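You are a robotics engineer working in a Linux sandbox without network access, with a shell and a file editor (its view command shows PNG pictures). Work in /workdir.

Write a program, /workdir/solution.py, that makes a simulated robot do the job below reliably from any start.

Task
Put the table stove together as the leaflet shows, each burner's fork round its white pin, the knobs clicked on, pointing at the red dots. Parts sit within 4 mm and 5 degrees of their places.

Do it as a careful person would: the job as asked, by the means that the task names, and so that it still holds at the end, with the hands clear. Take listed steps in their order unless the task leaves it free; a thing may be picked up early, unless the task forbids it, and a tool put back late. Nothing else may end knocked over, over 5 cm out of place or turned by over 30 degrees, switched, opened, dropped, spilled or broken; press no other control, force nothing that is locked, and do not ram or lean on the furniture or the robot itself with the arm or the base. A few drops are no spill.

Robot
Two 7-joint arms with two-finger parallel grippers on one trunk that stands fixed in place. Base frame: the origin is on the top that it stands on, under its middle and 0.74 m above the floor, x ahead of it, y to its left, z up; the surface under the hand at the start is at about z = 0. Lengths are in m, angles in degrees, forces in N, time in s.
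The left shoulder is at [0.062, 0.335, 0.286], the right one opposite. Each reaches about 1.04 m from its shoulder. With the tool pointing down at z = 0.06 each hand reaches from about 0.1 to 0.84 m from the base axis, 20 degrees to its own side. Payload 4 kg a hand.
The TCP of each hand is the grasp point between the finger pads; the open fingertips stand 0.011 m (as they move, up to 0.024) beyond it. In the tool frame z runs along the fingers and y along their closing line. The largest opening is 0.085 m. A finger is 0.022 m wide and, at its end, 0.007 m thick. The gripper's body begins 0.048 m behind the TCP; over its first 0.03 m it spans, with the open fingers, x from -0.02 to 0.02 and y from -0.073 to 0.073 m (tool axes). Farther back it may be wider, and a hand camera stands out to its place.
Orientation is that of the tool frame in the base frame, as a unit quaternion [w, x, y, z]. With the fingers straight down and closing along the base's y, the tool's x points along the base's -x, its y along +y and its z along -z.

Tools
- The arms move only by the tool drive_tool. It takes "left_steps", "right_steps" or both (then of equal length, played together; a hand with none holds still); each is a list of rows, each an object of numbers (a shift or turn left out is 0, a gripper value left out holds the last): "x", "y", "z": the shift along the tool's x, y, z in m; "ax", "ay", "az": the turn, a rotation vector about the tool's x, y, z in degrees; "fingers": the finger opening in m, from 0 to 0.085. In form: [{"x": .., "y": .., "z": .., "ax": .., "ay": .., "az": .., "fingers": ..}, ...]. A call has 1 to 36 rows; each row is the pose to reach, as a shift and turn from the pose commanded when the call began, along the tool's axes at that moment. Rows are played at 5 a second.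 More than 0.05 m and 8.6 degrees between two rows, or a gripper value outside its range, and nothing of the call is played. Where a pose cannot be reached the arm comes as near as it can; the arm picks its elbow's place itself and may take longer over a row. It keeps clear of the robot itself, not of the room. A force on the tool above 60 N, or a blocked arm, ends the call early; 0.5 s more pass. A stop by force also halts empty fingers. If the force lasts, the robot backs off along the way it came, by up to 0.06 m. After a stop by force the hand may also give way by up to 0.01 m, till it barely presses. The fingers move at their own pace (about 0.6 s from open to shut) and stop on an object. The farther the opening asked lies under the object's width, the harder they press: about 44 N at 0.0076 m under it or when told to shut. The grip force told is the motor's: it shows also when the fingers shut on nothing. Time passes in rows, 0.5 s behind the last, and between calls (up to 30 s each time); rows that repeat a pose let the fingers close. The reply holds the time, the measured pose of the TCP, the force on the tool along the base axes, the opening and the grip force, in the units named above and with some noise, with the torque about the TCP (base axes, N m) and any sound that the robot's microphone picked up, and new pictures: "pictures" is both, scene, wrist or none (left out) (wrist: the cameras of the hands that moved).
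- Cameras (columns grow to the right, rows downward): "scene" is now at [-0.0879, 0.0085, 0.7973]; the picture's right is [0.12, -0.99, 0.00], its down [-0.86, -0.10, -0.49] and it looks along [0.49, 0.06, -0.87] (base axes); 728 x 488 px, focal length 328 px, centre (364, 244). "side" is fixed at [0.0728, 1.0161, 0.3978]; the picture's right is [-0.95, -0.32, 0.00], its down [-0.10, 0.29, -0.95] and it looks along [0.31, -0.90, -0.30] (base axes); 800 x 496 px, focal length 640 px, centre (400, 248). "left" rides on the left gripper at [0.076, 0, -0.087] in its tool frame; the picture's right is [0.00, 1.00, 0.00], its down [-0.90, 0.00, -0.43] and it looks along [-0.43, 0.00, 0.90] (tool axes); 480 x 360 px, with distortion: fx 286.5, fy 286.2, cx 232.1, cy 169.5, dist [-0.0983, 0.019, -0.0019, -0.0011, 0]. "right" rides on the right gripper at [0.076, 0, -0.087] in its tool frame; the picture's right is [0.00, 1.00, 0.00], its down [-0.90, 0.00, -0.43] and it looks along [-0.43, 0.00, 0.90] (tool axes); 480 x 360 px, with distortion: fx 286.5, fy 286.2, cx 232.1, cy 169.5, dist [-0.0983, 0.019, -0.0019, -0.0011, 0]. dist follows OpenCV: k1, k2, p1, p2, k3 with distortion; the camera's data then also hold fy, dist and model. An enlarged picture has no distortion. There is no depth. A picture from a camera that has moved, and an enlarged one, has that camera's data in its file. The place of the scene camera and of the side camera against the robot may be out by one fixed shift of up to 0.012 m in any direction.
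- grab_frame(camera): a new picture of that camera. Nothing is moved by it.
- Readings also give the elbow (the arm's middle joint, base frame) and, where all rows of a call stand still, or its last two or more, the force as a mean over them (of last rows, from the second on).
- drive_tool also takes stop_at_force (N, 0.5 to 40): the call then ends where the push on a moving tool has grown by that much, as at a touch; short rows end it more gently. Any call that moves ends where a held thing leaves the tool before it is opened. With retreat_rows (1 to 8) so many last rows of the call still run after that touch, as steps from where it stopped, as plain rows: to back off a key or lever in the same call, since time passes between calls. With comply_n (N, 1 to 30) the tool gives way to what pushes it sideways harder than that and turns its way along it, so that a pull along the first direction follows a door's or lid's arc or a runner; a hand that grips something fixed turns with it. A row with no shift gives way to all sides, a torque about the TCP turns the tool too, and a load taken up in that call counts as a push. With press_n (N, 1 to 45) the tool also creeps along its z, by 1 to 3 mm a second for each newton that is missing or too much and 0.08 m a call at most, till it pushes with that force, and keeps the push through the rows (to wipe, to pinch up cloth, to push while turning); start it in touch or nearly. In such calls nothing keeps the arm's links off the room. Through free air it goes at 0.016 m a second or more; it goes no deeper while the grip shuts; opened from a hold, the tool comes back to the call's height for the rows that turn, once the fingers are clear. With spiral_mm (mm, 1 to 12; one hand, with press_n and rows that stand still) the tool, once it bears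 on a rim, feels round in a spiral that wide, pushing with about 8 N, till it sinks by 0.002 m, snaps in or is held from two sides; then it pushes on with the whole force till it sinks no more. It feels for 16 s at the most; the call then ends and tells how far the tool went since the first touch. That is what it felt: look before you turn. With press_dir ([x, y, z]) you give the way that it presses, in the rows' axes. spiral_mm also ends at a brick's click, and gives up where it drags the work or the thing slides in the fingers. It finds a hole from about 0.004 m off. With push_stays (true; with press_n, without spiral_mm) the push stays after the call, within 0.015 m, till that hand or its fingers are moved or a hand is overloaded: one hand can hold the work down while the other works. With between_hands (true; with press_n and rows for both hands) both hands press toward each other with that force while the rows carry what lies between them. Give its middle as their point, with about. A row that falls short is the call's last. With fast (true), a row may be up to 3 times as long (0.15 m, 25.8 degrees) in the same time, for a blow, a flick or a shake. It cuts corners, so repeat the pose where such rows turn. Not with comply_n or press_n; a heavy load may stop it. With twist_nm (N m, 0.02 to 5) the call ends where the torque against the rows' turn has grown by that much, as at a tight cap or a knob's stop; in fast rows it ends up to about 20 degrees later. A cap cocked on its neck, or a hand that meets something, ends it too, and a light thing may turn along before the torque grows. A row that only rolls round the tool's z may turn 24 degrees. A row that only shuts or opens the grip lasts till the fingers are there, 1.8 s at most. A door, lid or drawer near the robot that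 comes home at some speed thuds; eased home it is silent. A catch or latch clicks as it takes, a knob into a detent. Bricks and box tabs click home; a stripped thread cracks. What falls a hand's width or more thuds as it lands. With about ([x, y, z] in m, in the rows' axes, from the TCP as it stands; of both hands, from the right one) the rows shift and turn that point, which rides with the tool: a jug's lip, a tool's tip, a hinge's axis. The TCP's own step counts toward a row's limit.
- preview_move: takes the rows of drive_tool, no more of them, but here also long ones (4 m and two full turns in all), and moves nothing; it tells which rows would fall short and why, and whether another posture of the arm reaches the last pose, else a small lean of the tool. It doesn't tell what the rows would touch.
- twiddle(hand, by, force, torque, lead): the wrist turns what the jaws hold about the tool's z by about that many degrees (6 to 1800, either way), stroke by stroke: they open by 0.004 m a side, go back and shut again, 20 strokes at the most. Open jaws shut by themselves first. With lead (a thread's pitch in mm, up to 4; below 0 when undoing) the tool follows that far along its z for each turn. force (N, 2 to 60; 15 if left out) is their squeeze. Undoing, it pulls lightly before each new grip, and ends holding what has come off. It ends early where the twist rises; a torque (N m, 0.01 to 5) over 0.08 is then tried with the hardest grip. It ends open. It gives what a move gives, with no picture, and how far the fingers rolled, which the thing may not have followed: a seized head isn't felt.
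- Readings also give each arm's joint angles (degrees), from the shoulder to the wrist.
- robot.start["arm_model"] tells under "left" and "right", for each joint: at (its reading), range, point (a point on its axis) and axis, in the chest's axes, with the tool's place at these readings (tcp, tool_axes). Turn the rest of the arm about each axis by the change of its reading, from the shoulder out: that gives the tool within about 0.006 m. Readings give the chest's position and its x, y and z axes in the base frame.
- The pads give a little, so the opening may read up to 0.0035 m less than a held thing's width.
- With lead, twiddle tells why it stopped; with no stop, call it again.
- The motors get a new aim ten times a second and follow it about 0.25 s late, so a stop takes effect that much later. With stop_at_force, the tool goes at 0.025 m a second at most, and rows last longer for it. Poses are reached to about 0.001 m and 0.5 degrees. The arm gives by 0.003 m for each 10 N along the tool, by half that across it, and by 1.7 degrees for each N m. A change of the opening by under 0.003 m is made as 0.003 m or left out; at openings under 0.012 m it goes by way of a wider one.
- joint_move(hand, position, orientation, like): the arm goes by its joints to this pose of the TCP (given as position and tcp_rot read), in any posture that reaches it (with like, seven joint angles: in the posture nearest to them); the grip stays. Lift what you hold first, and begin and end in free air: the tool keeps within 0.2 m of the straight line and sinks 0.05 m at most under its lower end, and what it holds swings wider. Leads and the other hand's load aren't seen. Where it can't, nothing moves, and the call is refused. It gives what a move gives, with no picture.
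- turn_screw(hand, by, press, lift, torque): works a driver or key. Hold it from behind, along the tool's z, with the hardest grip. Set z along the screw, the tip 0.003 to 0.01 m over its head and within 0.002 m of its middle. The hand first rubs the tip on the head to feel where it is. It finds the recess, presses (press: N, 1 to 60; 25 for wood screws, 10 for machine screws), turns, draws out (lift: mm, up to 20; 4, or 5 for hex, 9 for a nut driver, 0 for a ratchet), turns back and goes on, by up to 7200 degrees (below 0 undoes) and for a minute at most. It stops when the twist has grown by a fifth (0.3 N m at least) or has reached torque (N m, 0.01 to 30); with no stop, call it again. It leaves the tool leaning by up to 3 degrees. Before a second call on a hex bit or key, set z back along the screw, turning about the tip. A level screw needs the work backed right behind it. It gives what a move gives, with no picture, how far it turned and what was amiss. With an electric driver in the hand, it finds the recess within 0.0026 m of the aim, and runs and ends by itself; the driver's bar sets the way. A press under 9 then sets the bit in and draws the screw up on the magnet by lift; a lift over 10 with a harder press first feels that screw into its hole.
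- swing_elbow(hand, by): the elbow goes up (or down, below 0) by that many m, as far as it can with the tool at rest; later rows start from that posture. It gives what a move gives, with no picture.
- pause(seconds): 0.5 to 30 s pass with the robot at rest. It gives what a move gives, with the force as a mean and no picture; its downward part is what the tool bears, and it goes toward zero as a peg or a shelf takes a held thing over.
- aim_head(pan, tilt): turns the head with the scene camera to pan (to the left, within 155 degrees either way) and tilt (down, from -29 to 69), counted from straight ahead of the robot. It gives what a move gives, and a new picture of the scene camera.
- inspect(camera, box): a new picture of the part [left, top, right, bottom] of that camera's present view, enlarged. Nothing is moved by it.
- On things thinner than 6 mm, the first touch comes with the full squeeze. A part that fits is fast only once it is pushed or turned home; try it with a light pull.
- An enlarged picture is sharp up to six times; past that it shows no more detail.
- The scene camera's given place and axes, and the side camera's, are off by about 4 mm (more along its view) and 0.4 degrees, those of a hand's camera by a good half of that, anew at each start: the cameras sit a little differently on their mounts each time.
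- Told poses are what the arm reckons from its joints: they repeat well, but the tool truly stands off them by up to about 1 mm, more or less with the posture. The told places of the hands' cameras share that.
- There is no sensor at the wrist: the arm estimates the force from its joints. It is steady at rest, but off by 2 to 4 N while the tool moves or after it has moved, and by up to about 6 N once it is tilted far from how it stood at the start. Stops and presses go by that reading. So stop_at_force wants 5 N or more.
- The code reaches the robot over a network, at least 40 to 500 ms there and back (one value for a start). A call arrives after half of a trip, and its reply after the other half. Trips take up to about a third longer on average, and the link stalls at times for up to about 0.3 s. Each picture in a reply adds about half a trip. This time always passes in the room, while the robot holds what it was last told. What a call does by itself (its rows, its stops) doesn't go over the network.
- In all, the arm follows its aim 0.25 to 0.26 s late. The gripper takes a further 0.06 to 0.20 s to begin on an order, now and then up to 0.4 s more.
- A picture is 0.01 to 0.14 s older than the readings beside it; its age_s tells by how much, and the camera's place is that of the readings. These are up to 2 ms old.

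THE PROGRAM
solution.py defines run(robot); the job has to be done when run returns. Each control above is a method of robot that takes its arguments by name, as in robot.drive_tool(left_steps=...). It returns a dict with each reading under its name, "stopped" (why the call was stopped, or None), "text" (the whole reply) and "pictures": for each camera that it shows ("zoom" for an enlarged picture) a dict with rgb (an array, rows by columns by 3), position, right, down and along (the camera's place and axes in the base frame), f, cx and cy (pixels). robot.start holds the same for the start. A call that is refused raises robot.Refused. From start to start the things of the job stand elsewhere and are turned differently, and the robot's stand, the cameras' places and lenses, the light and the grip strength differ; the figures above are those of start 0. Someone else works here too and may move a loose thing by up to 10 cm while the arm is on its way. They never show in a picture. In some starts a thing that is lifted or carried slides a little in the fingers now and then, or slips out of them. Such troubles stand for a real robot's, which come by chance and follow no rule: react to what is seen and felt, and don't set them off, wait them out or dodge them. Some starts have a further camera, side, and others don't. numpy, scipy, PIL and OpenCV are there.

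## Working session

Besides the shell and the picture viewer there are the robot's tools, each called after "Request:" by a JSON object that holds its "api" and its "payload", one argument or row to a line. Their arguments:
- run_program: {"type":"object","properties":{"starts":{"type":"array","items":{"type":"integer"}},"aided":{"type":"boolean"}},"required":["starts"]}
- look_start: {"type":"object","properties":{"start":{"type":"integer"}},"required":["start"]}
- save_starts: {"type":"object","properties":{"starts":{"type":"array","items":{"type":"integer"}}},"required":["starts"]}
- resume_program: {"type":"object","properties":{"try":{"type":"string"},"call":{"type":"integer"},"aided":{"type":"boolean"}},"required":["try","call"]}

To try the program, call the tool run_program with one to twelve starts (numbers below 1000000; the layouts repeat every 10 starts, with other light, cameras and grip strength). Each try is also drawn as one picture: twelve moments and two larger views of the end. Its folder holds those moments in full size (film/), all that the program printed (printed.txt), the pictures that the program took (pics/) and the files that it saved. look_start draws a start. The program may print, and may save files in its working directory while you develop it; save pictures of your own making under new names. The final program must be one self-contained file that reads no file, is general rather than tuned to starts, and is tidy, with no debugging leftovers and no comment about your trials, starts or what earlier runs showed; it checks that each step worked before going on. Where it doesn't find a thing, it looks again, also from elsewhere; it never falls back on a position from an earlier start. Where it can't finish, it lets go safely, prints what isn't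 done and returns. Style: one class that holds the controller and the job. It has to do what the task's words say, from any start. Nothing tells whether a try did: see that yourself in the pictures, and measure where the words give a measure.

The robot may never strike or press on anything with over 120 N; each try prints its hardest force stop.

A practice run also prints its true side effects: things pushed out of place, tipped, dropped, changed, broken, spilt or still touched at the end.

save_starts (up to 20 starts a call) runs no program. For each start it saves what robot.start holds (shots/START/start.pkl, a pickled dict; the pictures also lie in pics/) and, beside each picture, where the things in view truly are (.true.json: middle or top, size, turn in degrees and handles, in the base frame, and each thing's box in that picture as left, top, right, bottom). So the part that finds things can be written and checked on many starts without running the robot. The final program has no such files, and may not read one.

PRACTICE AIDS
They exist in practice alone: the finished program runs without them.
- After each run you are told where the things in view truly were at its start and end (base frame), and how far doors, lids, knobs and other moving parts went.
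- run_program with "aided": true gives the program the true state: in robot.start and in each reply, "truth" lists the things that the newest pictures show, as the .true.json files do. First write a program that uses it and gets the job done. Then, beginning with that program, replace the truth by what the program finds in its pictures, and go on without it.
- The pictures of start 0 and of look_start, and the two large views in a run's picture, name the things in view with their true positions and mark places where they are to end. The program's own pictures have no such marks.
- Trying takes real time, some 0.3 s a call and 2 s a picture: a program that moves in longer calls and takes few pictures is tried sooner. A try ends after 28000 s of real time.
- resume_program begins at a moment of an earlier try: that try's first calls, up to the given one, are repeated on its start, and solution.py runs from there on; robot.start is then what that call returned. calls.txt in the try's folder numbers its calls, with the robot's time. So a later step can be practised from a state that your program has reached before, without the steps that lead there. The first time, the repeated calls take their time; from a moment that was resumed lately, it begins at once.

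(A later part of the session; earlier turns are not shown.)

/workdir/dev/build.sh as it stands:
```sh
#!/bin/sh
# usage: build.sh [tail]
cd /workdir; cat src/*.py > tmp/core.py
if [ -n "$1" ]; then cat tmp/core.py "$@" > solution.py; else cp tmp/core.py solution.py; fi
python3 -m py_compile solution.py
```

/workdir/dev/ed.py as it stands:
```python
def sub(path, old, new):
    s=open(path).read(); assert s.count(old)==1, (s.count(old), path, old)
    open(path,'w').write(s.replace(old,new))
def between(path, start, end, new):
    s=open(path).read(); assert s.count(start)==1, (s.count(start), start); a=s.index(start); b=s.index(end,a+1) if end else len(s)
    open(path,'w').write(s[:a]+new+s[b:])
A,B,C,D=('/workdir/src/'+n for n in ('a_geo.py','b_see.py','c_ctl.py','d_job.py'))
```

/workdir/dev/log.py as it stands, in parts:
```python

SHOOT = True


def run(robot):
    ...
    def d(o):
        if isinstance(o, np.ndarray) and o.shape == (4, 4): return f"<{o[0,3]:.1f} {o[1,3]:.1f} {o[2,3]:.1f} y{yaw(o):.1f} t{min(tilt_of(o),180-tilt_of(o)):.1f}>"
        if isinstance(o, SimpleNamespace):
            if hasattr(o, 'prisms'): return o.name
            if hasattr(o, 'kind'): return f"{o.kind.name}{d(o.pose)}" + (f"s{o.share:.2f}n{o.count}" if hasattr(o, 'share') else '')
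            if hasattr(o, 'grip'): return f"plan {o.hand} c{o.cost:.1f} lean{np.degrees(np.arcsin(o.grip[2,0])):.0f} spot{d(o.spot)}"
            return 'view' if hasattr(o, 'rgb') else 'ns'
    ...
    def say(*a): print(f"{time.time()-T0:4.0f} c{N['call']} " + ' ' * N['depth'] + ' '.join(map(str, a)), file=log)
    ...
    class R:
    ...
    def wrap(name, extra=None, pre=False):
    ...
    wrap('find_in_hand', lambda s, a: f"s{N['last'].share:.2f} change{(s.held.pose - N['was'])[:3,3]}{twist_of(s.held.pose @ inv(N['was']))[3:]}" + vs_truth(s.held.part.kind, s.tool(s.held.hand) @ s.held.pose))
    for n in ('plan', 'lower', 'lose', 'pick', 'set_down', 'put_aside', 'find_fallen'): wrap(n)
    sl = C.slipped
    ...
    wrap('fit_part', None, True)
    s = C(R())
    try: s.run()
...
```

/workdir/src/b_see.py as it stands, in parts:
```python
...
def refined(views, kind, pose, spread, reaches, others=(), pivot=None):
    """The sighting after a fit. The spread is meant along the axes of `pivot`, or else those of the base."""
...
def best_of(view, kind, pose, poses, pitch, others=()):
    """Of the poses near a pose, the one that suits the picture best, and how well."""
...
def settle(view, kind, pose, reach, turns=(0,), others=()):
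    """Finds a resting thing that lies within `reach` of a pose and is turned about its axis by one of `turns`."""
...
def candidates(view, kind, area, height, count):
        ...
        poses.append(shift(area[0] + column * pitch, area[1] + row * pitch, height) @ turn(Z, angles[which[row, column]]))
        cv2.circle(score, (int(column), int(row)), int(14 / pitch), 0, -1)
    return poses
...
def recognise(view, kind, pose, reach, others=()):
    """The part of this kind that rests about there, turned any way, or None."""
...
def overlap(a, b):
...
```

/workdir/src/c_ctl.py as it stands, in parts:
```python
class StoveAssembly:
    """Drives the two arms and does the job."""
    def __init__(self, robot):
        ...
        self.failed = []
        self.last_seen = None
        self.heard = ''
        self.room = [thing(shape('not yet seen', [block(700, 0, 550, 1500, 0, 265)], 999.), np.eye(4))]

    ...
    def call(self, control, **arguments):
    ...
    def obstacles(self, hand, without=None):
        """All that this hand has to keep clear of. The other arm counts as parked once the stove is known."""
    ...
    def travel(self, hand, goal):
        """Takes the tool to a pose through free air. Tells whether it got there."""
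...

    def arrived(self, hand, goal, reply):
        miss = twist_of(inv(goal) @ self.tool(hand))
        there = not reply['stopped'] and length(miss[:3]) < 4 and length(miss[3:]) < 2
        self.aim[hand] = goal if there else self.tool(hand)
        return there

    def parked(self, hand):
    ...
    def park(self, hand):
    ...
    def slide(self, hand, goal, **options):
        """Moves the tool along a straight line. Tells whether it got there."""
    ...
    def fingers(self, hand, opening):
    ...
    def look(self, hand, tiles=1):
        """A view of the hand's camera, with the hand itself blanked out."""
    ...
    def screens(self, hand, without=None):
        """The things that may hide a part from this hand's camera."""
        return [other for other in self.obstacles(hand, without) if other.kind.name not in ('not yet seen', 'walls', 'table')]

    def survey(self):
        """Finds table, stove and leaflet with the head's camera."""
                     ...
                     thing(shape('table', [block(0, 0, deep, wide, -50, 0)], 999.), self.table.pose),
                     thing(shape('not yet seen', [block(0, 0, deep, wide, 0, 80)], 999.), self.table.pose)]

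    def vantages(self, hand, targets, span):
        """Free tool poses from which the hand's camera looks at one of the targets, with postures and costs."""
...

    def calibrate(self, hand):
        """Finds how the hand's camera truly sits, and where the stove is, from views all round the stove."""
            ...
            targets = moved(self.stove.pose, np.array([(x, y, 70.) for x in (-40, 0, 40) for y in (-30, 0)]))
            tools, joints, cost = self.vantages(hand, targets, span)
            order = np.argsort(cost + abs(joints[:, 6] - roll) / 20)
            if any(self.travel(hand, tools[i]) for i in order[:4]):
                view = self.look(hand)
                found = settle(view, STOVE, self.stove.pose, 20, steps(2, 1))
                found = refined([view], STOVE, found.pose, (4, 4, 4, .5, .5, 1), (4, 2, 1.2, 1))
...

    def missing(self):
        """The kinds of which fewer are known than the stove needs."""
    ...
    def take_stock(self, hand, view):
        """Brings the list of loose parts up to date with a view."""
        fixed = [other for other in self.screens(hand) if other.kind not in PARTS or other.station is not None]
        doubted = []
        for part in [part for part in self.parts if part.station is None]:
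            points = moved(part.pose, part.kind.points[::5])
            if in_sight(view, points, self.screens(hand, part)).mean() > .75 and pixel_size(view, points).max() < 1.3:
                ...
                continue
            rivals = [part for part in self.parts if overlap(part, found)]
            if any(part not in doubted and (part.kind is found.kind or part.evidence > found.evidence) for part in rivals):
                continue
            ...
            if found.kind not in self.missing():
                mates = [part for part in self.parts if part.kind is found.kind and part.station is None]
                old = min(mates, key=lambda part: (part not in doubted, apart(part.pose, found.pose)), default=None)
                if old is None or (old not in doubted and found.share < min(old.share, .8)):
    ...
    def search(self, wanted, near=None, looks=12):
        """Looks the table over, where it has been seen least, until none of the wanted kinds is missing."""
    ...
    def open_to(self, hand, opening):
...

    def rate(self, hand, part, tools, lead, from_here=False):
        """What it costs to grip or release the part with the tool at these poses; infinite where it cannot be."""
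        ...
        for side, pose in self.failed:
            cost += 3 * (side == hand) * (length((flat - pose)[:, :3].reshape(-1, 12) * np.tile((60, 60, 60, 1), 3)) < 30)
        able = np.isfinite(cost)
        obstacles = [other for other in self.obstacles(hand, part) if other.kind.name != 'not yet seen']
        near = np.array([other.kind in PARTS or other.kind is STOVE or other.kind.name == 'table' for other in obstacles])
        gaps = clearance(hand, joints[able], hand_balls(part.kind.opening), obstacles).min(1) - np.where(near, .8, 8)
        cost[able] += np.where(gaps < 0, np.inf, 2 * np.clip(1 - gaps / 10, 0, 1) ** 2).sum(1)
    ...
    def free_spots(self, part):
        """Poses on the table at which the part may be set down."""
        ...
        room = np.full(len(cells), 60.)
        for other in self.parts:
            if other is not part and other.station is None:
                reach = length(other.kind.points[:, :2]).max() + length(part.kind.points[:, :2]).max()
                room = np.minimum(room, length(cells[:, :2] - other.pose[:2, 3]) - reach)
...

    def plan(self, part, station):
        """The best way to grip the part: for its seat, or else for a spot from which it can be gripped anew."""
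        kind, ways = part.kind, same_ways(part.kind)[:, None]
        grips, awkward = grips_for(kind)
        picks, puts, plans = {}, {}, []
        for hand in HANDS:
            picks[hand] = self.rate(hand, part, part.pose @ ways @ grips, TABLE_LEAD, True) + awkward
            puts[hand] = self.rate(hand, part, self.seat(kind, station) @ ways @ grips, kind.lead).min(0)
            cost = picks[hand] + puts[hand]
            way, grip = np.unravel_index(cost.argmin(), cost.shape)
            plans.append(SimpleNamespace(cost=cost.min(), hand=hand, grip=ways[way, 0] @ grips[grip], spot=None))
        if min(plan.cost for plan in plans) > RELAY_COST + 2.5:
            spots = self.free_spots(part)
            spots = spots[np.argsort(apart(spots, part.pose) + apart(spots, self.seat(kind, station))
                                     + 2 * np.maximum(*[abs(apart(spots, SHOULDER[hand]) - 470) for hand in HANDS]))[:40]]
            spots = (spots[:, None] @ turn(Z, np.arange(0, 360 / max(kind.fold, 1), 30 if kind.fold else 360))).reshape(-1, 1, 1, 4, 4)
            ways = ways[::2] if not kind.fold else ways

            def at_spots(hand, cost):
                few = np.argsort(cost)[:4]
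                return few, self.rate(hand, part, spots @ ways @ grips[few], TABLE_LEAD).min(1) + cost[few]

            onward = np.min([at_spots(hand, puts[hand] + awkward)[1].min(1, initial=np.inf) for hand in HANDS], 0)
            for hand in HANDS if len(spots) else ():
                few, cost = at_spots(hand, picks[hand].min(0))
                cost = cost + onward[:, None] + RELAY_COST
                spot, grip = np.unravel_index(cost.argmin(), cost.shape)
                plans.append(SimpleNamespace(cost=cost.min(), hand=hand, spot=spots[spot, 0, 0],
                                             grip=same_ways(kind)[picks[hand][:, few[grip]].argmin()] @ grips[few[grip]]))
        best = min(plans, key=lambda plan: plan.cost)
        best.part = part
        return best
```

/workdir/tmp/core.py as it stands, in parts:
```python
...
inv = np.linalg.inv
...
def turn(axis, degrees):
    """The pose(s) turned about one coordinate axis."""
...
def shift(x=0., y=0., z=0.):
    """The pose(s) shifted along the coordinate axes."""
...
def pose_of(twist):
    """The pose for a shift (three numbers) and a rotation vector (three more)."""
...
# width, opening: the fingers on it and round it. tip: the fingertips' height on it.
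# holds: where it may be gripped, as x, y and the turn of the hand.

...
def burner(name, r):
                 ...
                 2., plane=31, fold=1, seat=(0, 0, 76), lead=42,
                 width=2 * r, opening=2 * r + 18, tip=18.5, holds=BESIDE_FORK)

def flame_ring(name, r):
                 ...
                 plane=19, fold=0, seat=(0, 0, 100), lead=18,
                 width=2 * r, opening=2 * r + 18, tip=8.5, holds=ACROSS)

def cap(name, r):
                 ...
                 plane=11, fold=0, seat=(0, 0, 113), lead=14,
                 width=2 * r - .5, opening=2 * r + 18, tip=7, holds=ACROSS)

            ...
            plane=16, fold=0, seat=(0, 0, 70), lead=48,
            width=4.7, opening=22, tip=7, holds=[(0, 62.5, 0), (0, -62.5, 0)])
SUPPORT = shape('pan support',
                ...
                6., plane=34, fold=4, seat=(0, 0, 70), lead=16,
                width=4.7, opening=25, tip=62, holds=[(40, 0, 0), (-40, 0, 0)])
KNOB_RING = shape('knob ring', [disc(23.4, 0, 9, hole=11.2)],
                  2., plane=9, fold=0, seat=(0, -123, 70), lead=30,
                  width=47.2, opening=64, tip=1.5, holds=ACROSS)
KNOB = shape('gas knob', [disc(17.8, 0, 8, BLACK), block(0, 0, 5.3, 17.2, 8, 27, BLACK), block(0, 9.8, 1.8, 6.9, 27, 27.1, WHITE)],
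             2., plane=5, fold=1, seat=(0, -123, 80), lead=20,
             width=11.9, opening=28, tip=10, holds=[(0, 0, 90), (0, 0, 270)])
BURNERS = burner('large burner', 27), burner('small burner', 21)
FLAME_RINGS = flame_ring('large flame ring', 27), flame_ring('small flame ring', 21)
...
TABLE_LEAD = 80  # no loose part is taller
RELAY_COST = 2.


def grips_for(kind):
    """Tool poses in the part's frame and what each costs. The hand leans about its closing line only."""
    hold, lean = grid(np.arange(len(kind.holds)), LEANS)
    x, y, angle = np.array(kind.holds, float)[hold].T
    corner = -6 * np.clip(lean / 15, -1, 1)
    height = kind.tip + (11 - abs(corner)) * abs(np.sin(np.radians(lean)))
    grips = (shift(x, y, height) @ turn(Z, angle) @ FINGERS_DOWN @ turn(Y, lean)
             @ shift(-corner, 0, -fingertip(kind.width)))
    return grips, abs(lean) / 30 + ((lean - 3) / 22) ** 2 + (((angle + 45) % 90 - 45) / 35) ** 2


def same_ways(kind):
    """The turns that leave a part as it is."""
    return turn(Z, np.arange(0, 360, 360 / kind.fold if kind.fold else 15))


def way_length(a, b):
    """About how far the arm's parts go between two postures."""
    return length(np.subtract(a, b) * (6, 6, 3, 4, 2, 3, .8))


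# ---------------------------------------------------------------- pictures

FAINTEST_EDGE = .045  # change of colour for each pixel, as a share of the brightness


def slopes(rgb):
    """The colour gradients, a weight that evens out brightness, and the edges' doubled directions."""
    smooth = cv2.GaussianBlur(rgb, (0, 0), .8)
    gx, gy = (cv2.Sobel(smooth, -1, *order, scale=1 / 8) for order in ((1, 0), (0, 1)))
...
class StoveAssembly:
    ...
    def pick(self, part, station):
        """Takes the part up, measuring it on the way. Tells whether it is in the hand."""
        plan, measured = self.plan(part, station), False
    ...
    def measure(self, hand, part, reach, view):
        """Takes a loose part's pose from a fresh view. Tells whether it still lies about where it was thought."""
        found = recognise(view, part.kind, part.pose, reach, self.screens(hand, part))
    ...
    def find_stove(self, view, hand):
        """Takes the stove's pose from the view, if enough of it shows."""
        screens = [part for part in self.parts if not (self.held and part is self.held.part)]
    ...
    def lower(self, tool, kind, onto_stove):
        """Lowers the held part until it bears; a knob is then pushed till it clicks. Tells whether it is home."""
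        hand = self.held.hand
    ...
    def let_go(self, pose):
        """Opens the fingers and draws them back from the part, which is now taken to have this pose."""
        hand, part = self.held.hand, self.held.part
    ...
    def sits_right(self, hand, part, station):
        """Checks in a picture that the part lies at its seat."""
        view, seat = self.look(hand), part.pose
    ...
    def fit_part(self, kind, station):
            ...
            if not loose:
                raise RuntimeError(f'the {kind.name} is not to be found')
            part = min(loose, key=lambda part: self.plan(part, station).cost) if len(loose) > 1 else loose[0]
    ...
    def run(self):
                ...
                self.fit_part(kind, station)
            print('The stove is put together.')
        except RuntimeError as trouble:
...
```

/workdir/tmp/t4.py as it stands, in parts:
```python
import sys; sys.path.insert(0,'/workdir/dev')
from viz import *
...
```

```bash
cd /workdir && python3 - <<'EOF'
import sys; sys.path.insert(0,'dev')
from ed import *
sub(B,"int(14 / pitch), 0, -1)","int(max(14, size / 8) / pitch), 0, -1)")
# ---- geometry
sub(A,"# holds: where it may be gripped, as x, y and the turn of the hand.","# holds: where it may be gripped, as x, y and the turn of the hand. waist: the heights of its widest wall.")
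sub(A,"tip=18.5, holds=BESIDE_FORK)","tip=18.5, holds=BESIDE_FORK, waist=(17, 31))")
sub(A,"tip=8.5, holds=ACROSS)","tip=8.5, holds=ACROSS, waist=(7, 19))")
sub(A,"tip=7, holds=ACROSS)","tip=7, holds=ACROSS, waist=(6, 11))")
sub(A,"(0, -62.5, 0)])","(0, -62.5, 0)], waist=None)")
sub(A,"(-40, 0, 0)])","(-40, 0, 0)], waist=None)")
sub(A,"tip=1.5, holds=ACROSS)","tip=1.5, holds=ACROSS, waist=(0, 9))")
sub(A,"(0, 0, 270)])\nBURNERS","(0, 0, 270)], waist=(0, 8))\nBURNERS")
between(A,"def grips_for(","def same_ways(",'''def grips_for(kind):
    """Tool poses in the part's frame and what each costs. The hand leans about its closing line only."""
    hold, lean = grid(np.arange(len(kind.holds)), LEANS)
    x, y, angle = np.array(kind.holds, float)[hold].T
    corner = -6 * np.clip(lean / 15, -1, 1)
    height = kind.tip + (11 - abs(corner)) * abs(np.sin(np.radians(lean)))
    grips = (shift(x, y, height) @ turn(Z, angle) @ FINGERS_DOWN @ turn(Y, lean)
             @ shift(-corner, 0, -fingertip(kind.width)))
    cost = abs(lean) / 30 + ((lean - 3) / 22) ** 2 + (((angle + 45) % 90 - 45) / 35) ** 2
    return grips, cost + .6 * (kind in BURNERS) * (grips[:, 1, 0] < 0)  # the camera should see the fork


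def righting_grips(kind, pose):
    """Grips across the waist of a part that lies tipped over; those cost most that leave it the steepest when set down."""
    low, high = kind.waist
    angle, lean, aside, depth, height = grid(np.arange(0, 360, 12), np.arange(-180, 180, 8), (-7, 0, 7), (4.5, 9),
                                             np.unique([min(low + 2.5, high - 2.5), (low + high) / 2, high - 2.5]))
    grips = (shift(z=height) @ turn(Z, angle) @ FINGERS_DOWN @ turn(Y, lean)
             @ shift(aside, 0, depth - fingertip(2 * kind.radius)))
    left_over = np.maximum(np.maximum(lean - 76, -46 - lean), 0)
    cost = left_over / 12 + (abs(lean) / 60) ** 2 + abs(aside) / 14 + (9 - depth) / 9 + abs(height - (low + high) / 2) / 8
    tools = pose @ grips
    able = (left_over < 73) & (tools[:, 2, 2] < -.2) & (abs(tools[:, 2, 1]) < .55)
    balls = hand_balls(2 * kind.radius + 2)
    able[able] = (distance(kind.prisms, moved(grips[able], balls[:, :3])) - balls[:, 3]).min(1) > 0
    return grips[able], cost[able] + 2 * tools[able, 2, 1] ** 2


''')
# ---- controller
sub(C,"""        self.last_seen = None
""","")
sub(C,"""        there = not reply['stopped'] and length(miss[:3]) < 4 and length(miss[3:]) < 2
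        self.aim[hand] = goal if there else self.tool(hand)
        return there
""","""        self.aim[hand] = self.tool(hand) if reply['stopped'] else goal
        if self.held and self.held.hand == hand and (self.opening(hand) < 1.5 or 'left the tool' in str(reply['stopped'])):
            raise InterruptedError('the part has left the fingers')
        return not reply['stopped'] and length(miss[:3]) < 4 and length(miss[3:]) < 2
""")
sub(C,"""    def arrived(self, hand, goal, reply):
""","""    def arrived(self, hand, goal, reply):
        \"\"\"Takes note of how a move ended. A part that slips out interrupts whatever is being done.\"\"\"
""")
sub(C,"""        return [other for other in self.obstacles(hand, without) if other.kind.name not in ('not yet seen', 'walls', 'table')]
""","""        things = [other for other in self.obstacles(hand, without) if other.kind.name not in ('headroom', 'walls', 'table')]
        return things + ([thing(self.held.part.kind, self.tool(self.held.hand) @ self.held.pose)] if self.held else [])
""")
sub(C,"thing(shape('not yet seen', [block(700","thing(shape('headroom', [block(700")
sub(C,"thing(shape('not yet seen', [block(0, 0, deep, wide, 0, 80)]","thing(shape('headroom', [block(0, 0, deep, wide, 0, TABLE_LEAD)]")
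sub(C,"""    def calibrate(self, hand):""",'''    def look_at(self, hand, targets, roll, span, tiles=1):
        """A slanting view of one of the targets with the wrist rolled about so far, or None."""
        tools, joints, cost = self.vantages(hand, targets, span)
        order = np.argsort(cost + abs(joints[:, 6] - roll) / 20 + 2 * tools[:, 2, X])
        if any(self.travel(hand, tools[i]) for i in order[:4]):
            self.open_to(hand, WIDE_OPEN)
            return self.look(hand, tiles)
        return None

    def calibrate(self, hand):''')
sub(C,"""            tools, joints, cost = self.vantages(hand, targets, span)
            order = np.argsort(cost + abs(joints[:, 6] - roll) / 20)
            if any(self.travel(hand, tools[i]) for i in order[:4]):
                view = self.look(hand)
""","""            view = self.look_at(hand, targets, roll, span)
            if view is not None:
""")
sub(C,"""        for part in [part for part in self.parts if part.station is None]:
""","""        for part in self.loose():
""")
sub(C,"""        fixed = [other for other in self.screens(hand) if other.kind not in PARTS or other.station is not None]
""","""        fixed = [other for other in self.screens(hand) if other not in self.loose()]
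""")
sub(C,"""                mates = [part for part in self.parts if part.kind is found.kind and part.station is None]
                old = min(mates, key""","""                old = min(self.loose(found.kind), key""")
sub(C,"""            rivals = [part for part in self.parts if overlap(part, found)]
""","""            rivals = [part for part in self.loose() if overlap(part, found)]
""")
sub(C,"""    def missing(self):""",'''    def loose(self, kind=None):
        """The known parts, or those of one kind, that are neither fitted nor in a hand."""
        return [part for part in self.parts
                if part.station is None and kind in (None, part.kind) and not (self.held and part is self.held.part)]

    def missing(self):''')
sub(C,"def rate(self, hand, part, tools, lead, from_here=False):","def rate(self, hand, part, tools, lead, opening, from_here=False):")
sub(C,"np.tile((60, 60, 60, 1), 3)) < 30)","np.tile((60, 60, 60, 1), 3)) < 55)")
sub(C,"if other.kind.name != 'not yet seen']","if other.kind.name != 'headroom']")
sub(C,"hand_balls(part.kind.opening), obstacles)","hand_balls(opening), obstacles)")
sub(C,"""        for other in self.parts:
            if other is not part and other.station is None:
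""","""        for other in self.loose():
            if other is not part:
""")
between(C,"    def plan(self, part, station):",None,'''    def plan(self, part, station):
        """The best way to grip the part: for its seat, for a spot where it can be gripped anew, or to put it aside."""
        kind, ways = part.kind, same_ways(part.kind)[:, None]
        grips, awkward = grips_for(kind)
        picks = {hand: self.rate(hand, part, part.pose @ ways @ grips, TABLE_LEAD, kind.opening, True) + awkward for hand in HANDS}
        plans = []

        def offer(hand, grips, cost, width=kind.width, opening=kind.opening, station=None, spot=None):
            plans.append(SimpleNamespace(cost=cost.min(), hand=hand, grip=grips.reshape(-1, 4, 4)[cost.argmin()],
                                         width=width, opening=opening, station=station, spot=spot))

        def best():
            return min(plans, key=lambda plan: plan.cost)

        if station is None:
            for hand in HANDS:
                offer(hand, ways @ grips, picks[hand])
            return best()
        puts = {hand: self.rate(hand, part, self.seat(kind, station) @ ways @ grips, kind.lead, kind.opening).min(0) for hand in HANDS}
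        for hand in HANDS:
            offer(hand, ways @ grips, picks[hand] + puts[hand], station=station)
        if best().cost > RELAY_COST + 2.5:
            spots = self.free_spots(part)
            spots = spots[np.argsort(apart(spots, part.pose) + apart(spots, self.seat(kind, station))
                                     + 2 * np.maximum(*[abs(apart(spots, SHOULDER[hand]) - 470) for hand in HANDS]))[:40]]
            spots = (spots[:, None] @ turn(Z, np.arange(0, 360 / max(kind.fold, 1), 30 if kind.fold else 360))).reshape(-1, 1, 1, 4, 4)

            def at_spots(hand, cost):
                few = np.argsort(cost)[:4]
                return few, self.rate(hand, part, spots @ ways[::1 if kind.fold else 2] @ grips[few], TABLE_LEAD, kind.opening).min(1) + cost[few]

            onward = np.min([at_spots(hand, puts[hand] + awkward)[1].min(1, initial=np.inf) for hand in HANDS], 0)
            for hand in HANDS if len(spots) else ():
                few, cost = at_spots(hand, picks[hand].min(0))
                cost = cost + onward[:, None] + RELAY_COST
                spot, grip = np.unravel_index(cost.argmin(), cost.shape)
                offer(hand, ways @ grips[few[grip]], picks[hand][:, few[grip]] - picks[hand][:, few[grip]].min(initial=99) + cost.min(),
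                      spot=spots[spot, 0, 0])
        if best().cost > RIGHTING_COST and kind.waist and tilt_of(part.pose) > 10:
            grips, awkward = righting_grips(kind, part.pose)
            width, opening = 2 * kind.radius, 2 * kind.radius + 14
            for hand in HANDS if len(grips) else ():
                cost = self.rate(hand, part, part.pose @ grips, TABLE_LEAD, opening, True)
                offer(hand, grips, cost + awkward + RIGHTING_COST, width, opening)
        return best()
''')
sub(A,"RELAY_COST = 2.\n","RELAY_COST, RIGHTING_COST = 2., 5.\n")
EOF
cat > src/d_job.py <<'EOF'

    # ------------------------------------------------------------ picking

    def pick(self, part, station):
        """Takes the part up, measuring it on the way. Tells whether it is in the hand."""
        plan, measured = self.plan(part, station), False
        for _ in range(4):
            if not np.isfinite(plan.cost):
                return False
            hand, tool = plan.hand, part.pose @ plan.grip
            away = twist_of(inv(self.tool(hand)) @ tool @ HOVER)
            if measured and length(away[:3]) < 25 and length(away[3:]) < 12:
                break
            self.open_to(hand, plan.opening)
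            if not self.travel(hand, tool @ HOVER):
                self.failed.append((hand, tool))
                return False
            view = self.look(hand)
            self.take_stock(hand, view)
            if part not in self.parts:
                return False
            measured = self.measure(hand, part, 4, view)
            if not measured and length((tool - part.pose @ plan.grip)[:3, 3]) < 25:
                self.failed.append((hand, tool))
                self.lose(part, part.pose, tilt_of(part.pose) > 0)
                return False
            plan = self.plan(part, station)
        else:
            return False
        self.open_to(hand, plan.opening)
        closing_in = self.slide(hand, tool @ shift(z=-40)) and self.measure(hand, part, 2, self.look(hand))
        tool = part.pose @ plan.grip
        if closing_in and self.slide(hand, tool @ shift(z=-22)) and self.slide(hand, tool, stop_at_force=9):
            self.fingers(hand, 0)
            if abs(self.opening(hand) - plan.width) < (3.2 if plan.width < 20 else 4.5):
                self.held = SimpleNamespace(part=part, pose=inv(plan.grip), **vars(plan))
                self.find_in_hand(self.look(hand))
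                self.slide(hand, shift(z=TABLE_LEAD + 10) @ tool)
                return True
            self.fingers(hand, plan.opening)
        if closing_in:
            self.failed.append((hand, tool))
        self.slide(hand, tool @ HOVER)
        return False

    def measure(self, hand, part, reach, view):
        """Takes a loose part's pose from a fresh view. Tells whether it still lies about where it was thought."""
        found = recognise(view, part.kind, part.pose, reach, self.screens(hand, part))
        if found is not None:
            vars(part).update(vars(found), serial=part.serial)
        return found is not None

    def find_in_hand(self, view):
        """Measures how the held part sits between the fingers, in case it has slid."""
        kind, tool = self.held.part.kind, self.tool(self.held.hand)
        pose, pinch = tool @ self.held.pose, tool @ shift(z=fingertip(self.held.width) - 5)
        along, deep = grid(steps(5, 1), steps(3, 1))
        slid = (pinch @ shift(along, 0, deep) @ inv(pinch) @ pose)[:, None] @ turn(Z, steps(12 * (kind in BURNERS), 2))
        slid = best_of(view, kind, pose, slid.reshape(-1, 4, 4), 1)[1]
        found, other = (refined([view], kind, start, (2, .7, 2, 1, 2, 1), (2, 1.2, .8, .6), pivot=pinch) for start in (pose, slid))
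        found = other if other.evidence > found.evidence + 6 else found
        if found.share > .55:
            self.held.pose = inv(tool) @ found.pose

    # ------------------------------------------------------------ placing

    def find_stove(self, hand, view):
        """Takes the stove's pose from the view, if enough of it shows."""
        screens = [other for other in self.screens(hand) if other is not self.stove]
        found = refined([view], STOVE, self.stove.pose, (.7, .7, 0, 0, 0, .15), (2, 1.2, 1), screens)
        for reach, turns in ((16, steps(6, 1.5)), (100, steps(20, 4))):
            if found.share < .5 and found.count > 40:
                found = settle(view, STOVE, self.stove.pose, reach, turns, screens)
        if found.share > .55 and found.count > 40:
            change = found.pose @ inv(self.stove.pose)
            self.stove.pose = found.pose
            for part in self.parts:
                if part.station is not None:
                    part.pose = change @ part.pose

    def set_down(self, base, places):
        """Brings the held part to the best of these places on `base`, the stove or the table, and lets go.

        Tells whether it did.
        """
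        held, hand, part = self.held, self.held.hand, self.held.part
        lead = part.kind.lead if base is self.stove else TABLE_LEAD
        places = inv(base.pose) @ places.reshape(-1, 4, 4)
        for _ in range(3):
            cost = self.rate(hand, part, base.pose @ places @ inv(held.pose), lead, held.opening, True)
            if not np.isfinite(cost.min(initial=np.inf)):
                return False
            place = places[cost.argmin()]
            tool = base.pose @ place @ inv(held.pose)
            if self.travel(hand, shift(z=lead + 10) @ tool):
                for _ in range(3):
                    view = self.look(hand)
                    self.find_in_hand(view)
                    (self.find_stove if base is self.stove else self.take_stock)(hand, view)
                    tool = base.pose @ place @ inv(held.pose)
                    change = twist_of(inv(self.aim[hand] @ held.pose) @ shift(z=lead) @ base.pose @ place)
                    free = np.isfinite(self.rate(hand, part, tool[None], lead, held.opening)[0])
                    if not free or (length(change[:3]) < 1 and length(change[3:]) < 1.2):
                        break
                    self.slide(hand, shift(z=lead) @ tool)
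                if free and self.lower(tool, base is self.stove):
                    self.let_go(base.pose @ place)
                    return True
                self.slide(hand, shift(z=lead + 10) @ tool)
            self.failed.append((hand, tool))
        return False

    def lower(self, tool, onto_stove):
        """Lowers the held part until it bears; a knob is then pushed till it clicks. Tells whether it is home."""
        hand, self.heard = self.held.hand, ''
        self.slide(hand, shift(z=-4) @ tool, stop_at_force=7)
        short = self.tool(hand)[Z, 3] - tool[Z, 3]
        if not onto_stove:
            return short < 15
        if self.held.part.kind is not KNOB or short > 9:
            return short < 3
        for force in (28, 38):
            if 'snap' not in self.heard:
                self.slide(hand, shift(z=-force / 2.3) @ tool, stop_at_force=force)
                self.slide(hand, self.tool(hand))
        return 'snap' in self.heard

    def let_go(self, pose):
        """Opens the fingers and draws them back from the part, which is now taken to have this pose."""
        held, self.held = self.held, None
        self.fingers(held.hand, held.opening)
        held.part.pose = pose
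        for back in (25, 75):
            self.slide(held.hand, self.aim[held.hand] @ shift(z=-back))

    def put_aside(self):
        """Sets the held part on the table, as nearly upright as the arm allows; from a slant it rights itself."""
        hand, part, line = self.held.hand, self.held.part, self.held.pose[Y, :3]
        spots = self.free_spots(part)[:, None] @ turn(Z, np.arange(0, 360, 20))
        for slant in (0, 25, 45, 58, 66, 73):
            poses = np.array([pose_of([0, 0, 0, *line * slant * side]) for side in (1, -1)])
            poses = shift(z=-moved(poses, part.kind.points)[..., Z].min(1)) @ poses
            if self.set_down(self.table, spots[:, :, None] @ poses):
                break
        else:
            if not self.set_down(self.table, part.pose):
                self.slide(hand, shift(z=-self.tool(hand)[Z, 3]) @ self.tool(hand), stop_at_force=7)
                self.let_go(self.tool(hand) @ self.held.pose)
        self.lose(part, part.pose, True)

    # ------------------------------------------------------------ finding again

    def lose(self, part, near, fallen):
        """Forgets where a part is and looks for it anew; a fallen one may lie any way up."""
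        self.parts.remove(part)
        self.search([part.kind], near)

    def sits_right(self, hand, part):
        """Checks in a picture that the part lies at its seat."""
        view, seat = self.look(hand), part.pose
        found = refined([view], part.kind, seat, (2, 2, 1, 1.5, 1.5, 2 * bool(part.kind.fold)), (2.5, 1.5, 1, .7), self.screens(hand, part))
        miss = twist_of(inv(seat) @ found.pose)
        return found.share > .5 and length(miss[:3]) < 3.5 and length(miss[3:]) < 4.5

    # ------------------------------------------------------------ the job

    def fitted(self, kind, station):
        return any(part.kind is kind and part.station == station for part in self.parts)

    def blocker(self, part):
        """The nearest other part that can be lifted away, if one is near enough to be in the fingers' way."""
        gaps = [(distance(other.kind.prisms, moved(inv(other.pose), part.pose[None, :3, 3]))[0], other.serial, other)
                for other in self.parts if other is not part and (other.station is None or other.kind is SUPPORT)]
        gap, _, other = min(gaps, default=(np.inf, 0, None))
        return other if gap < part.kind.radius + 70 else None

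    def work_on(self, kind, station):
        """One attempt to bring a part of this kind nearer to its seat."""
        if kind in self.missing():
            self.search([kind])
        if not self.loose(kind):
            raise RuntimeError(f'the {kind.name} is not to be found')
        cost, _, part = min((self.plan(part, station).cost, part.serial, part) for part in self.loose(kind))
        if not np.isfinite(cost):
            part, station = self.blocker(part), None
            if part is None:
                raise RuntimeError(f'the {kind.name} lies out of reach')
            part.station = None
        try:
            if not self.pick(part, station):
                return
            held = self.held
            if held.station is not None and self.set_down(self.stove, self.seat(kind, station) @ same_ways(kind)):
                part.station = station
                self.sits_right(held.hand, part)
            elif held.spot is None or not self.set_down(self.table, held.spot @ same_ways(kind)):
                self.put_aside()
        except InterruptedError:
            hand, self.held = self.held.hand, None
            place = self.tool(hand)
            self.slide(hand, shift(z=30) @ place)
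            self.lose(part, place, True)

    def run(self):
        try:
            self.survey()
            for hand in HANDS:
                self.calibrate(hand)
            self.search(PARTS)
            attempts = dict.fromkeys(range(len(LEAFLET_ORDER)), 0)
            while to_do := [step for step in attempts if not self.fitted(*LEAFLET_ORDER[step])]:
                attempts[to_do[0]] += 1
                if attempts[to_do[0]] > 12:
                    raise RuntimeError(f'the {LEAFLET_ORDER[to_do[0]][0].name} could not be fitted')
                self.work_on(*LEAFLET_ORDER[to_do[0]])
            print('The stove is put together.')
        except (RuntimeError, self.robot.Refused) as trouble:
            print(f'Stopped: {trouble}. Not fitted:', ', '.join(kind.name for kind, station in LEAFLET_ORDER if not self.fitted(kind, station)))
        for hand in HANDS:
            self.park(hand)


def run(robot):
    StoveAssembly(robot).run()
EOF
python3 - <<'EOF'
import sys; sys.path.insert(0,'/workdir/dev')
from ed import *
L='/workdir/dev/log.py'
between(L,"    for n in ('plan', 'lower', 'lose'","    s = C(R())","""    for n in ('plan', 'lower', 'pick', 'set_down', 'put_aside', 'blocker', 'find_fallen', 'review'): wrap(n)
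    wrap('lose', None, True)
    wrap('work_on', None, True)
    if 'experiment' in G: experiment(C, N, say)
""")
sub(L,"SHOOT = True\n","")
sub(L,"spot{d(o.spot)}\"","w{o.width:.0f} st{o.station} spot{d(o.spot)}\"")
sub(L,"        if isinstance(o, SimpleNamespace):\n","        if isinstance(o, np.ndarray): return f'array{o.shape}'\n        if isinstance(o, SimpleNamespace):\n")
sub(L,"lean{np.degrees(np.arcsin(o.grip[2,0])):.0f}","lean{np.degrees(np.arctan2(o.grip[2,0],-o.grip[2,2])):.0f}")
EOF
dev/build.sh dev/log.py; cat tmp/t4.py
```

```text
import sys; sys.path.insert(0,'/workdir/dev')
from viz import *
from tr import *
def world(s):
    st=start(s); S=StoveAssembly(SimpleNamespace(start=st)); tt=[true_thing(t) for t in truth(s)]
    for t in tt: t.pose[2,3]=0
    S.table=find_table([view_of(st['pictures']['scene'],np.eye(4))]); deep,wide=S.table.half
    walls = [block(deep + 490, 0, 500, 2000, 0, 2000)] + [block(0, side * (wide + 595), 2000, 500, 0, 2000) for side in (1, -1) if side * S.table.pose[1, 3] + wide > 620]
    S.stove=[t for t in tt if t.kind is STOVE][0]; S.parts=[t for t in tt if t.kind in PARTS]
    S.room=[t for t in tt if t.kind is LEAFLET]+[thing(shape('walls', walls, 999.), S.table.pose),thing(shape('table', [block(0, 0, deep, wide, -50, 0)], 999.), S.table.pose)]
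    for h in HANDS: setq(S,h,PARKED[h])
    return S
def setq(S,h,q):
    T=links(h,q)[2]; S.state[h+'_joint angles']=q*JOINT_SIGNS[h]; S.state[h+'_position']=T[:3,3]/1000; S.state[h+'_tcp_rot']=np.roll(Rotation.from_matrix(T[:3,:3]).as_quat(),1)
def lean(g): return np.degrees(np.arcsin(g[2,0]))
if __name__=='__main__':
  for s in range(10):
    S=world(s); out=[]; t0=time.time()
    for kind,stn in LEAFLET_ORDER:
        o=kind.name[0]+kind.name[-3:]+':'
        for k in range(3):
            p=min((S.plan(x,stn) for x in S.parts if x.kind is kind and x.station is None),key=lambda p:p.cost)
            o+=f'{p.hand[0]}{lean(p.grip):.0f}({p.cost:.1f})'
            if p.spot is None or not np.isfinite(p.cost): p.part.pose=S.seat(kind,stn); p.part.station=stn; break
            p.part.pose=p.spot; o+='>'
        out.append(o)
    print(s,round(time.time()-t0),' '.join(out))
```

```bash
cd /workdir && python3 - <<'EOF'
import sys; sys.path.insert(0,'/workdir/dev')
from ed import *
sub(C,"""                offer(hand, ways @ grips[few[grip]], picks[hand][:, few[grip]] - picks[hand][:, few[grip]].min(initial=99) + cost.min(),
                      spot=spots[spot, 0, 0])
""","""                offer(hand, ways[picks[hand][:, few[grip]].argmin()] @ grips[few[grip]], cost.min(), spot=spots[spot, 0, 0])
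""")
sub('tmp/t4.py',"p=min((S.plan(x,stn) for x in S.parts if x.kind is kind and x.station is None),key=lambda p:p.cost)","p,x=min(((S.plan(x,stn),x) for x in S.parts if x.kind is kind and x.station is None),key=lambda p:p[0].cost); p.part=x")
EOF
cat > dev/drop.py <<'EOF'


def experiment(C, N, say):
    """dev only: drops every small part once and pictures it"""
    import pickle
    def run(s):
        rng = np.random.default_rng(int(abs(s.state['left_position'][0] * 1e5 + s.robot.start['pictures']['left']['rgb'].sum()) % 99991))
        s.survey()
        for hand in HANDS: s.calibrate(hand)
        s.search(PARTS)
        s.lose = lambda part, near, fallen: s.parts.remove(part)
        todo = list(LEAFLET_ORDER); fit = int(rng.choice([0, 2, 2, 4]))
        for kind, st in todo[:fit]:
            for _ in range(3):
                if not s.fitted(kind, st): s.work_on(kind, st)
        todo = todo[fit:]; rng.shuffle(todo); done = []; k = 0
        for kind, st in todo:
            parts = [p for p in s.loose(kind) if p not in done]
            if not parts or (kind.radius > 60 and rng.random() < .5): continue
            part = parts[0]; done.append(part)
            try:
                if not s.pick(part, None): continue
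                hand = s.held.hand; T = s.tool(hand)
                on_stove = rng.random() < .45
                for _ in range(30):
                    if on_stove:
                        P = moved(s.stove.pose, np.array([[rng.uniform(-170, 170), rng.uniform(-140, 80), rng.uniform(165, 220) + kind.tip]]))[0]
                    else: P = T[:3, 3] + (rng.uniform(-80, 80), rng.uniform(-80, 80), rng.uniform(20, 90))
                    G = turn(Z, rng.uniform(0, 360)) @ FINGERS_DOWN @ turn(Y, rng.uniform(-25, 60) * (kind.radius < 60)) @ turn(X, rng.uniform(-20, 20)); G[:3, 3] = P
                    if strain(joints_for(hand, G)) < 1 and s.travel(hand, G): break
                a = rng.uniform(0, 2 * np.pi); v = s.aim[hand][:3, :3].T @ np.array([np.cos(a), np.sin(a), 0]) * rng.uniform(0, .03)
                s.call('drive_tool', **{hand + '_steps': [dict(x=v[0] * i, y=v[1] * i, z=v[2] * i, fingers=.085) for i in (1, 2)]})
            except InterruptedError: say('real slip'); hand = s.held.hand
            P = s.tool(hand)[:3, 3] * (1, 1, 0); s.aim[hand] = s.tool(hand); s.held = None; s.parts.remove(part); s.call('pause', seconds=2)
            P[2] = 80 * (distance(STOVE.prisms, moved(inv(s.stove.pose), P[None]))[0] < 0)
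            first = N['pic'] + 1; seen = []
            for roll in (-115, 0, 115):
                if s.look_at(hand, P[None], roll, 290, 2) is not None: seen += [t for t in N['truth'] or [] if t['name'] == kind.name]
            t = min(seen, key=lambda t: length(1000 * np.array(t['centre']) - P), default=None)
            say('DROP', kind.name, P.round(), 'pics', first, N['pic'], t and (np.round(1000 * np.array(t['centre']) - P * (1, 1, 0)), t['yaw'], t['tilt']))
            pickle.dump(dict(kind=kind.name, near=P, pics=range(first, N['pic'] + 1), truth=t), open(f'drop{k:02d}.pkl', 'wb')); k += 1
            if t:
                ghost = thing(shape('ghost', [disc(kind.radius * 1.1, -5, kind.high[2] / 2 + 8, UNSEEN)], 99.), shift(*1000 * np.array(t['centre']))); s.room.append(ghost)
            s.missing = lambda: []
        for hand in HANDS: s.park(hand)
    C.run = run
EOF
dev/build.sh dev/log.py; time python3 tmp/t4.py
```

```text
0 15 dpan:r-0(0.9) dpan:r-0(1.1) lner:l-0(1.2) sner:r-0(1.1) ling:r-0(0.6) sing:l23(2.6) lcap:l-0(0.3) scap:r-0(0.3) port:l-0(0.3) port:r-0(0.3) king:r-0(1.6) king:l-0(1.7) gnob:r-0(0.5) gnob:l-30(6.3)>r-0(0.7)
1 4 dpan:r-0(0.7) dpan:r-0(1.0) lner:r-0(0.7) sner:r-0(0.2) ling:l-0(0.4) sing:r-0(0.2) lcap:r-0(0.9) scap:r-0(0.3) port:r-0(0.2) port:r-0(0.5) king:l-0(1.6) king:r-8(2.3) gnob:r-0(0.5) gnob:r-8(1.1)
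2 4 dpan:l-0(1.1) dpan:r-0(1.1) lner:l-16(2.3) sner:r-30(4.3) ling:l-0(0.3) sing:r-0(0.2) lcap:l-0(0.3) scap:r-0(0.3) port:r-0(0.3) port:l-0(0.4) king:r-0(1.6) king:l-0(1.6) gnob:l-0(0.4) gnob:r-0(1.0)
3 8 dpan:r-0(0.7) dpan:r-0(1.0) lner:r-0(0.8) sner:r-0(0.4) ling:l-0(0.3) sing:r-30(5.9) lcap:r-8(1.2) scap:r-0(0.2) port:r-0(0.2) port:r-0(0.5) king:r-0(1.5) king:l8(1.9) gnob:r-0(0.4) gnob:l-8(3.3)>r-8(1.0)
4 4 dpan:l-0(1.1) dpan:r-0(1.1) lner:l-23(3.0) sner:r-16(1.8) ling:l-0(0.3) sing:r-0(0.3) lcap:l-0(0.3) scap:r-0(0.3) port:l-0(0.3) port:r-0(0.3) king:l-0(1.5) king:r-0(1.6) gnob:l-0(0.3) gnob:r-23(3.0)
5 4 dpan:r-0(0.9) dpan:r-0(1.1) lner:l-16(2.4) sner:l-8(1.6) ling:l-0(0.2) sing:r-0(0.3) lcap:l-0(0.3) scap:r-0(0.3) port:l-0(0.3) port:r-0(0.3) king:l-0(1.6) king:r-16(2.4) gnob:r-0(0.2) gnob:l-0(0.3)
6 4 dpan:r-0(0.7) dpan:r-0(1.0) lner:r8(1.4) sner:r-0(0.2) ling:l-0(0.7) sing:r-0(0.2) lcap:r-0(0.6) scap:r-0(0.2) port:r-0(0.3) port:r-0(0.7) king:l-0(1.7) king:r-16(3.1) gnob:r-0(0.5) gnob:r-16(3.4)
7 3 dpan:r-0(1.0) dpan:l-0(1.0) lner:r-8(2.8) sner:r-8(1.6) ling:l16(1.4) sing:r-8(0.7) lcap:r-8(1.3) scap:r-8(0.8) port:r-0(0.2) port:l-0(0.5) king:r-0(1.6) king:l-0(1.7) gnob:r-0(0.5) gnob:r-0(0.7)
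8 4 dpan:r-0(0.8) dpan:r-0(1.1) lner:r23(3.2) sner:r-16(2.4) ling:l-0(0.2) sing:l-8(1.5) lcap:l-0(0.3) scap:r-0(0.2) port:r-0(0.3) port:l-0(0.3) king:r-0(1.5) king:r8(2.1) gnob:r-0(0.2) gnob:l-16(1.5)
9 9 dpan:l-0(1.0) dpan:r-16(1.8) lner:r-8(1.6) sner:r-0(0.8) ling:r-0(0.6) sing:r-0(0.2) lcap:l-0(0.4) scap:r-0(0.2) port:r-0(0.2) port:r-0(0.5) king:l-0(1.6) king:r-0(4.9)>l-0(1.8) gnob:r-0(0.4) gnob:r8(3.2)>l-0(0.8)
real	0m59.052s
user	0m55.483s
sys	0m3.634s
```

```bash
cd /workdir && dev/build.sh dev/log.py dev/drop.py
```

```text
(no output)
```

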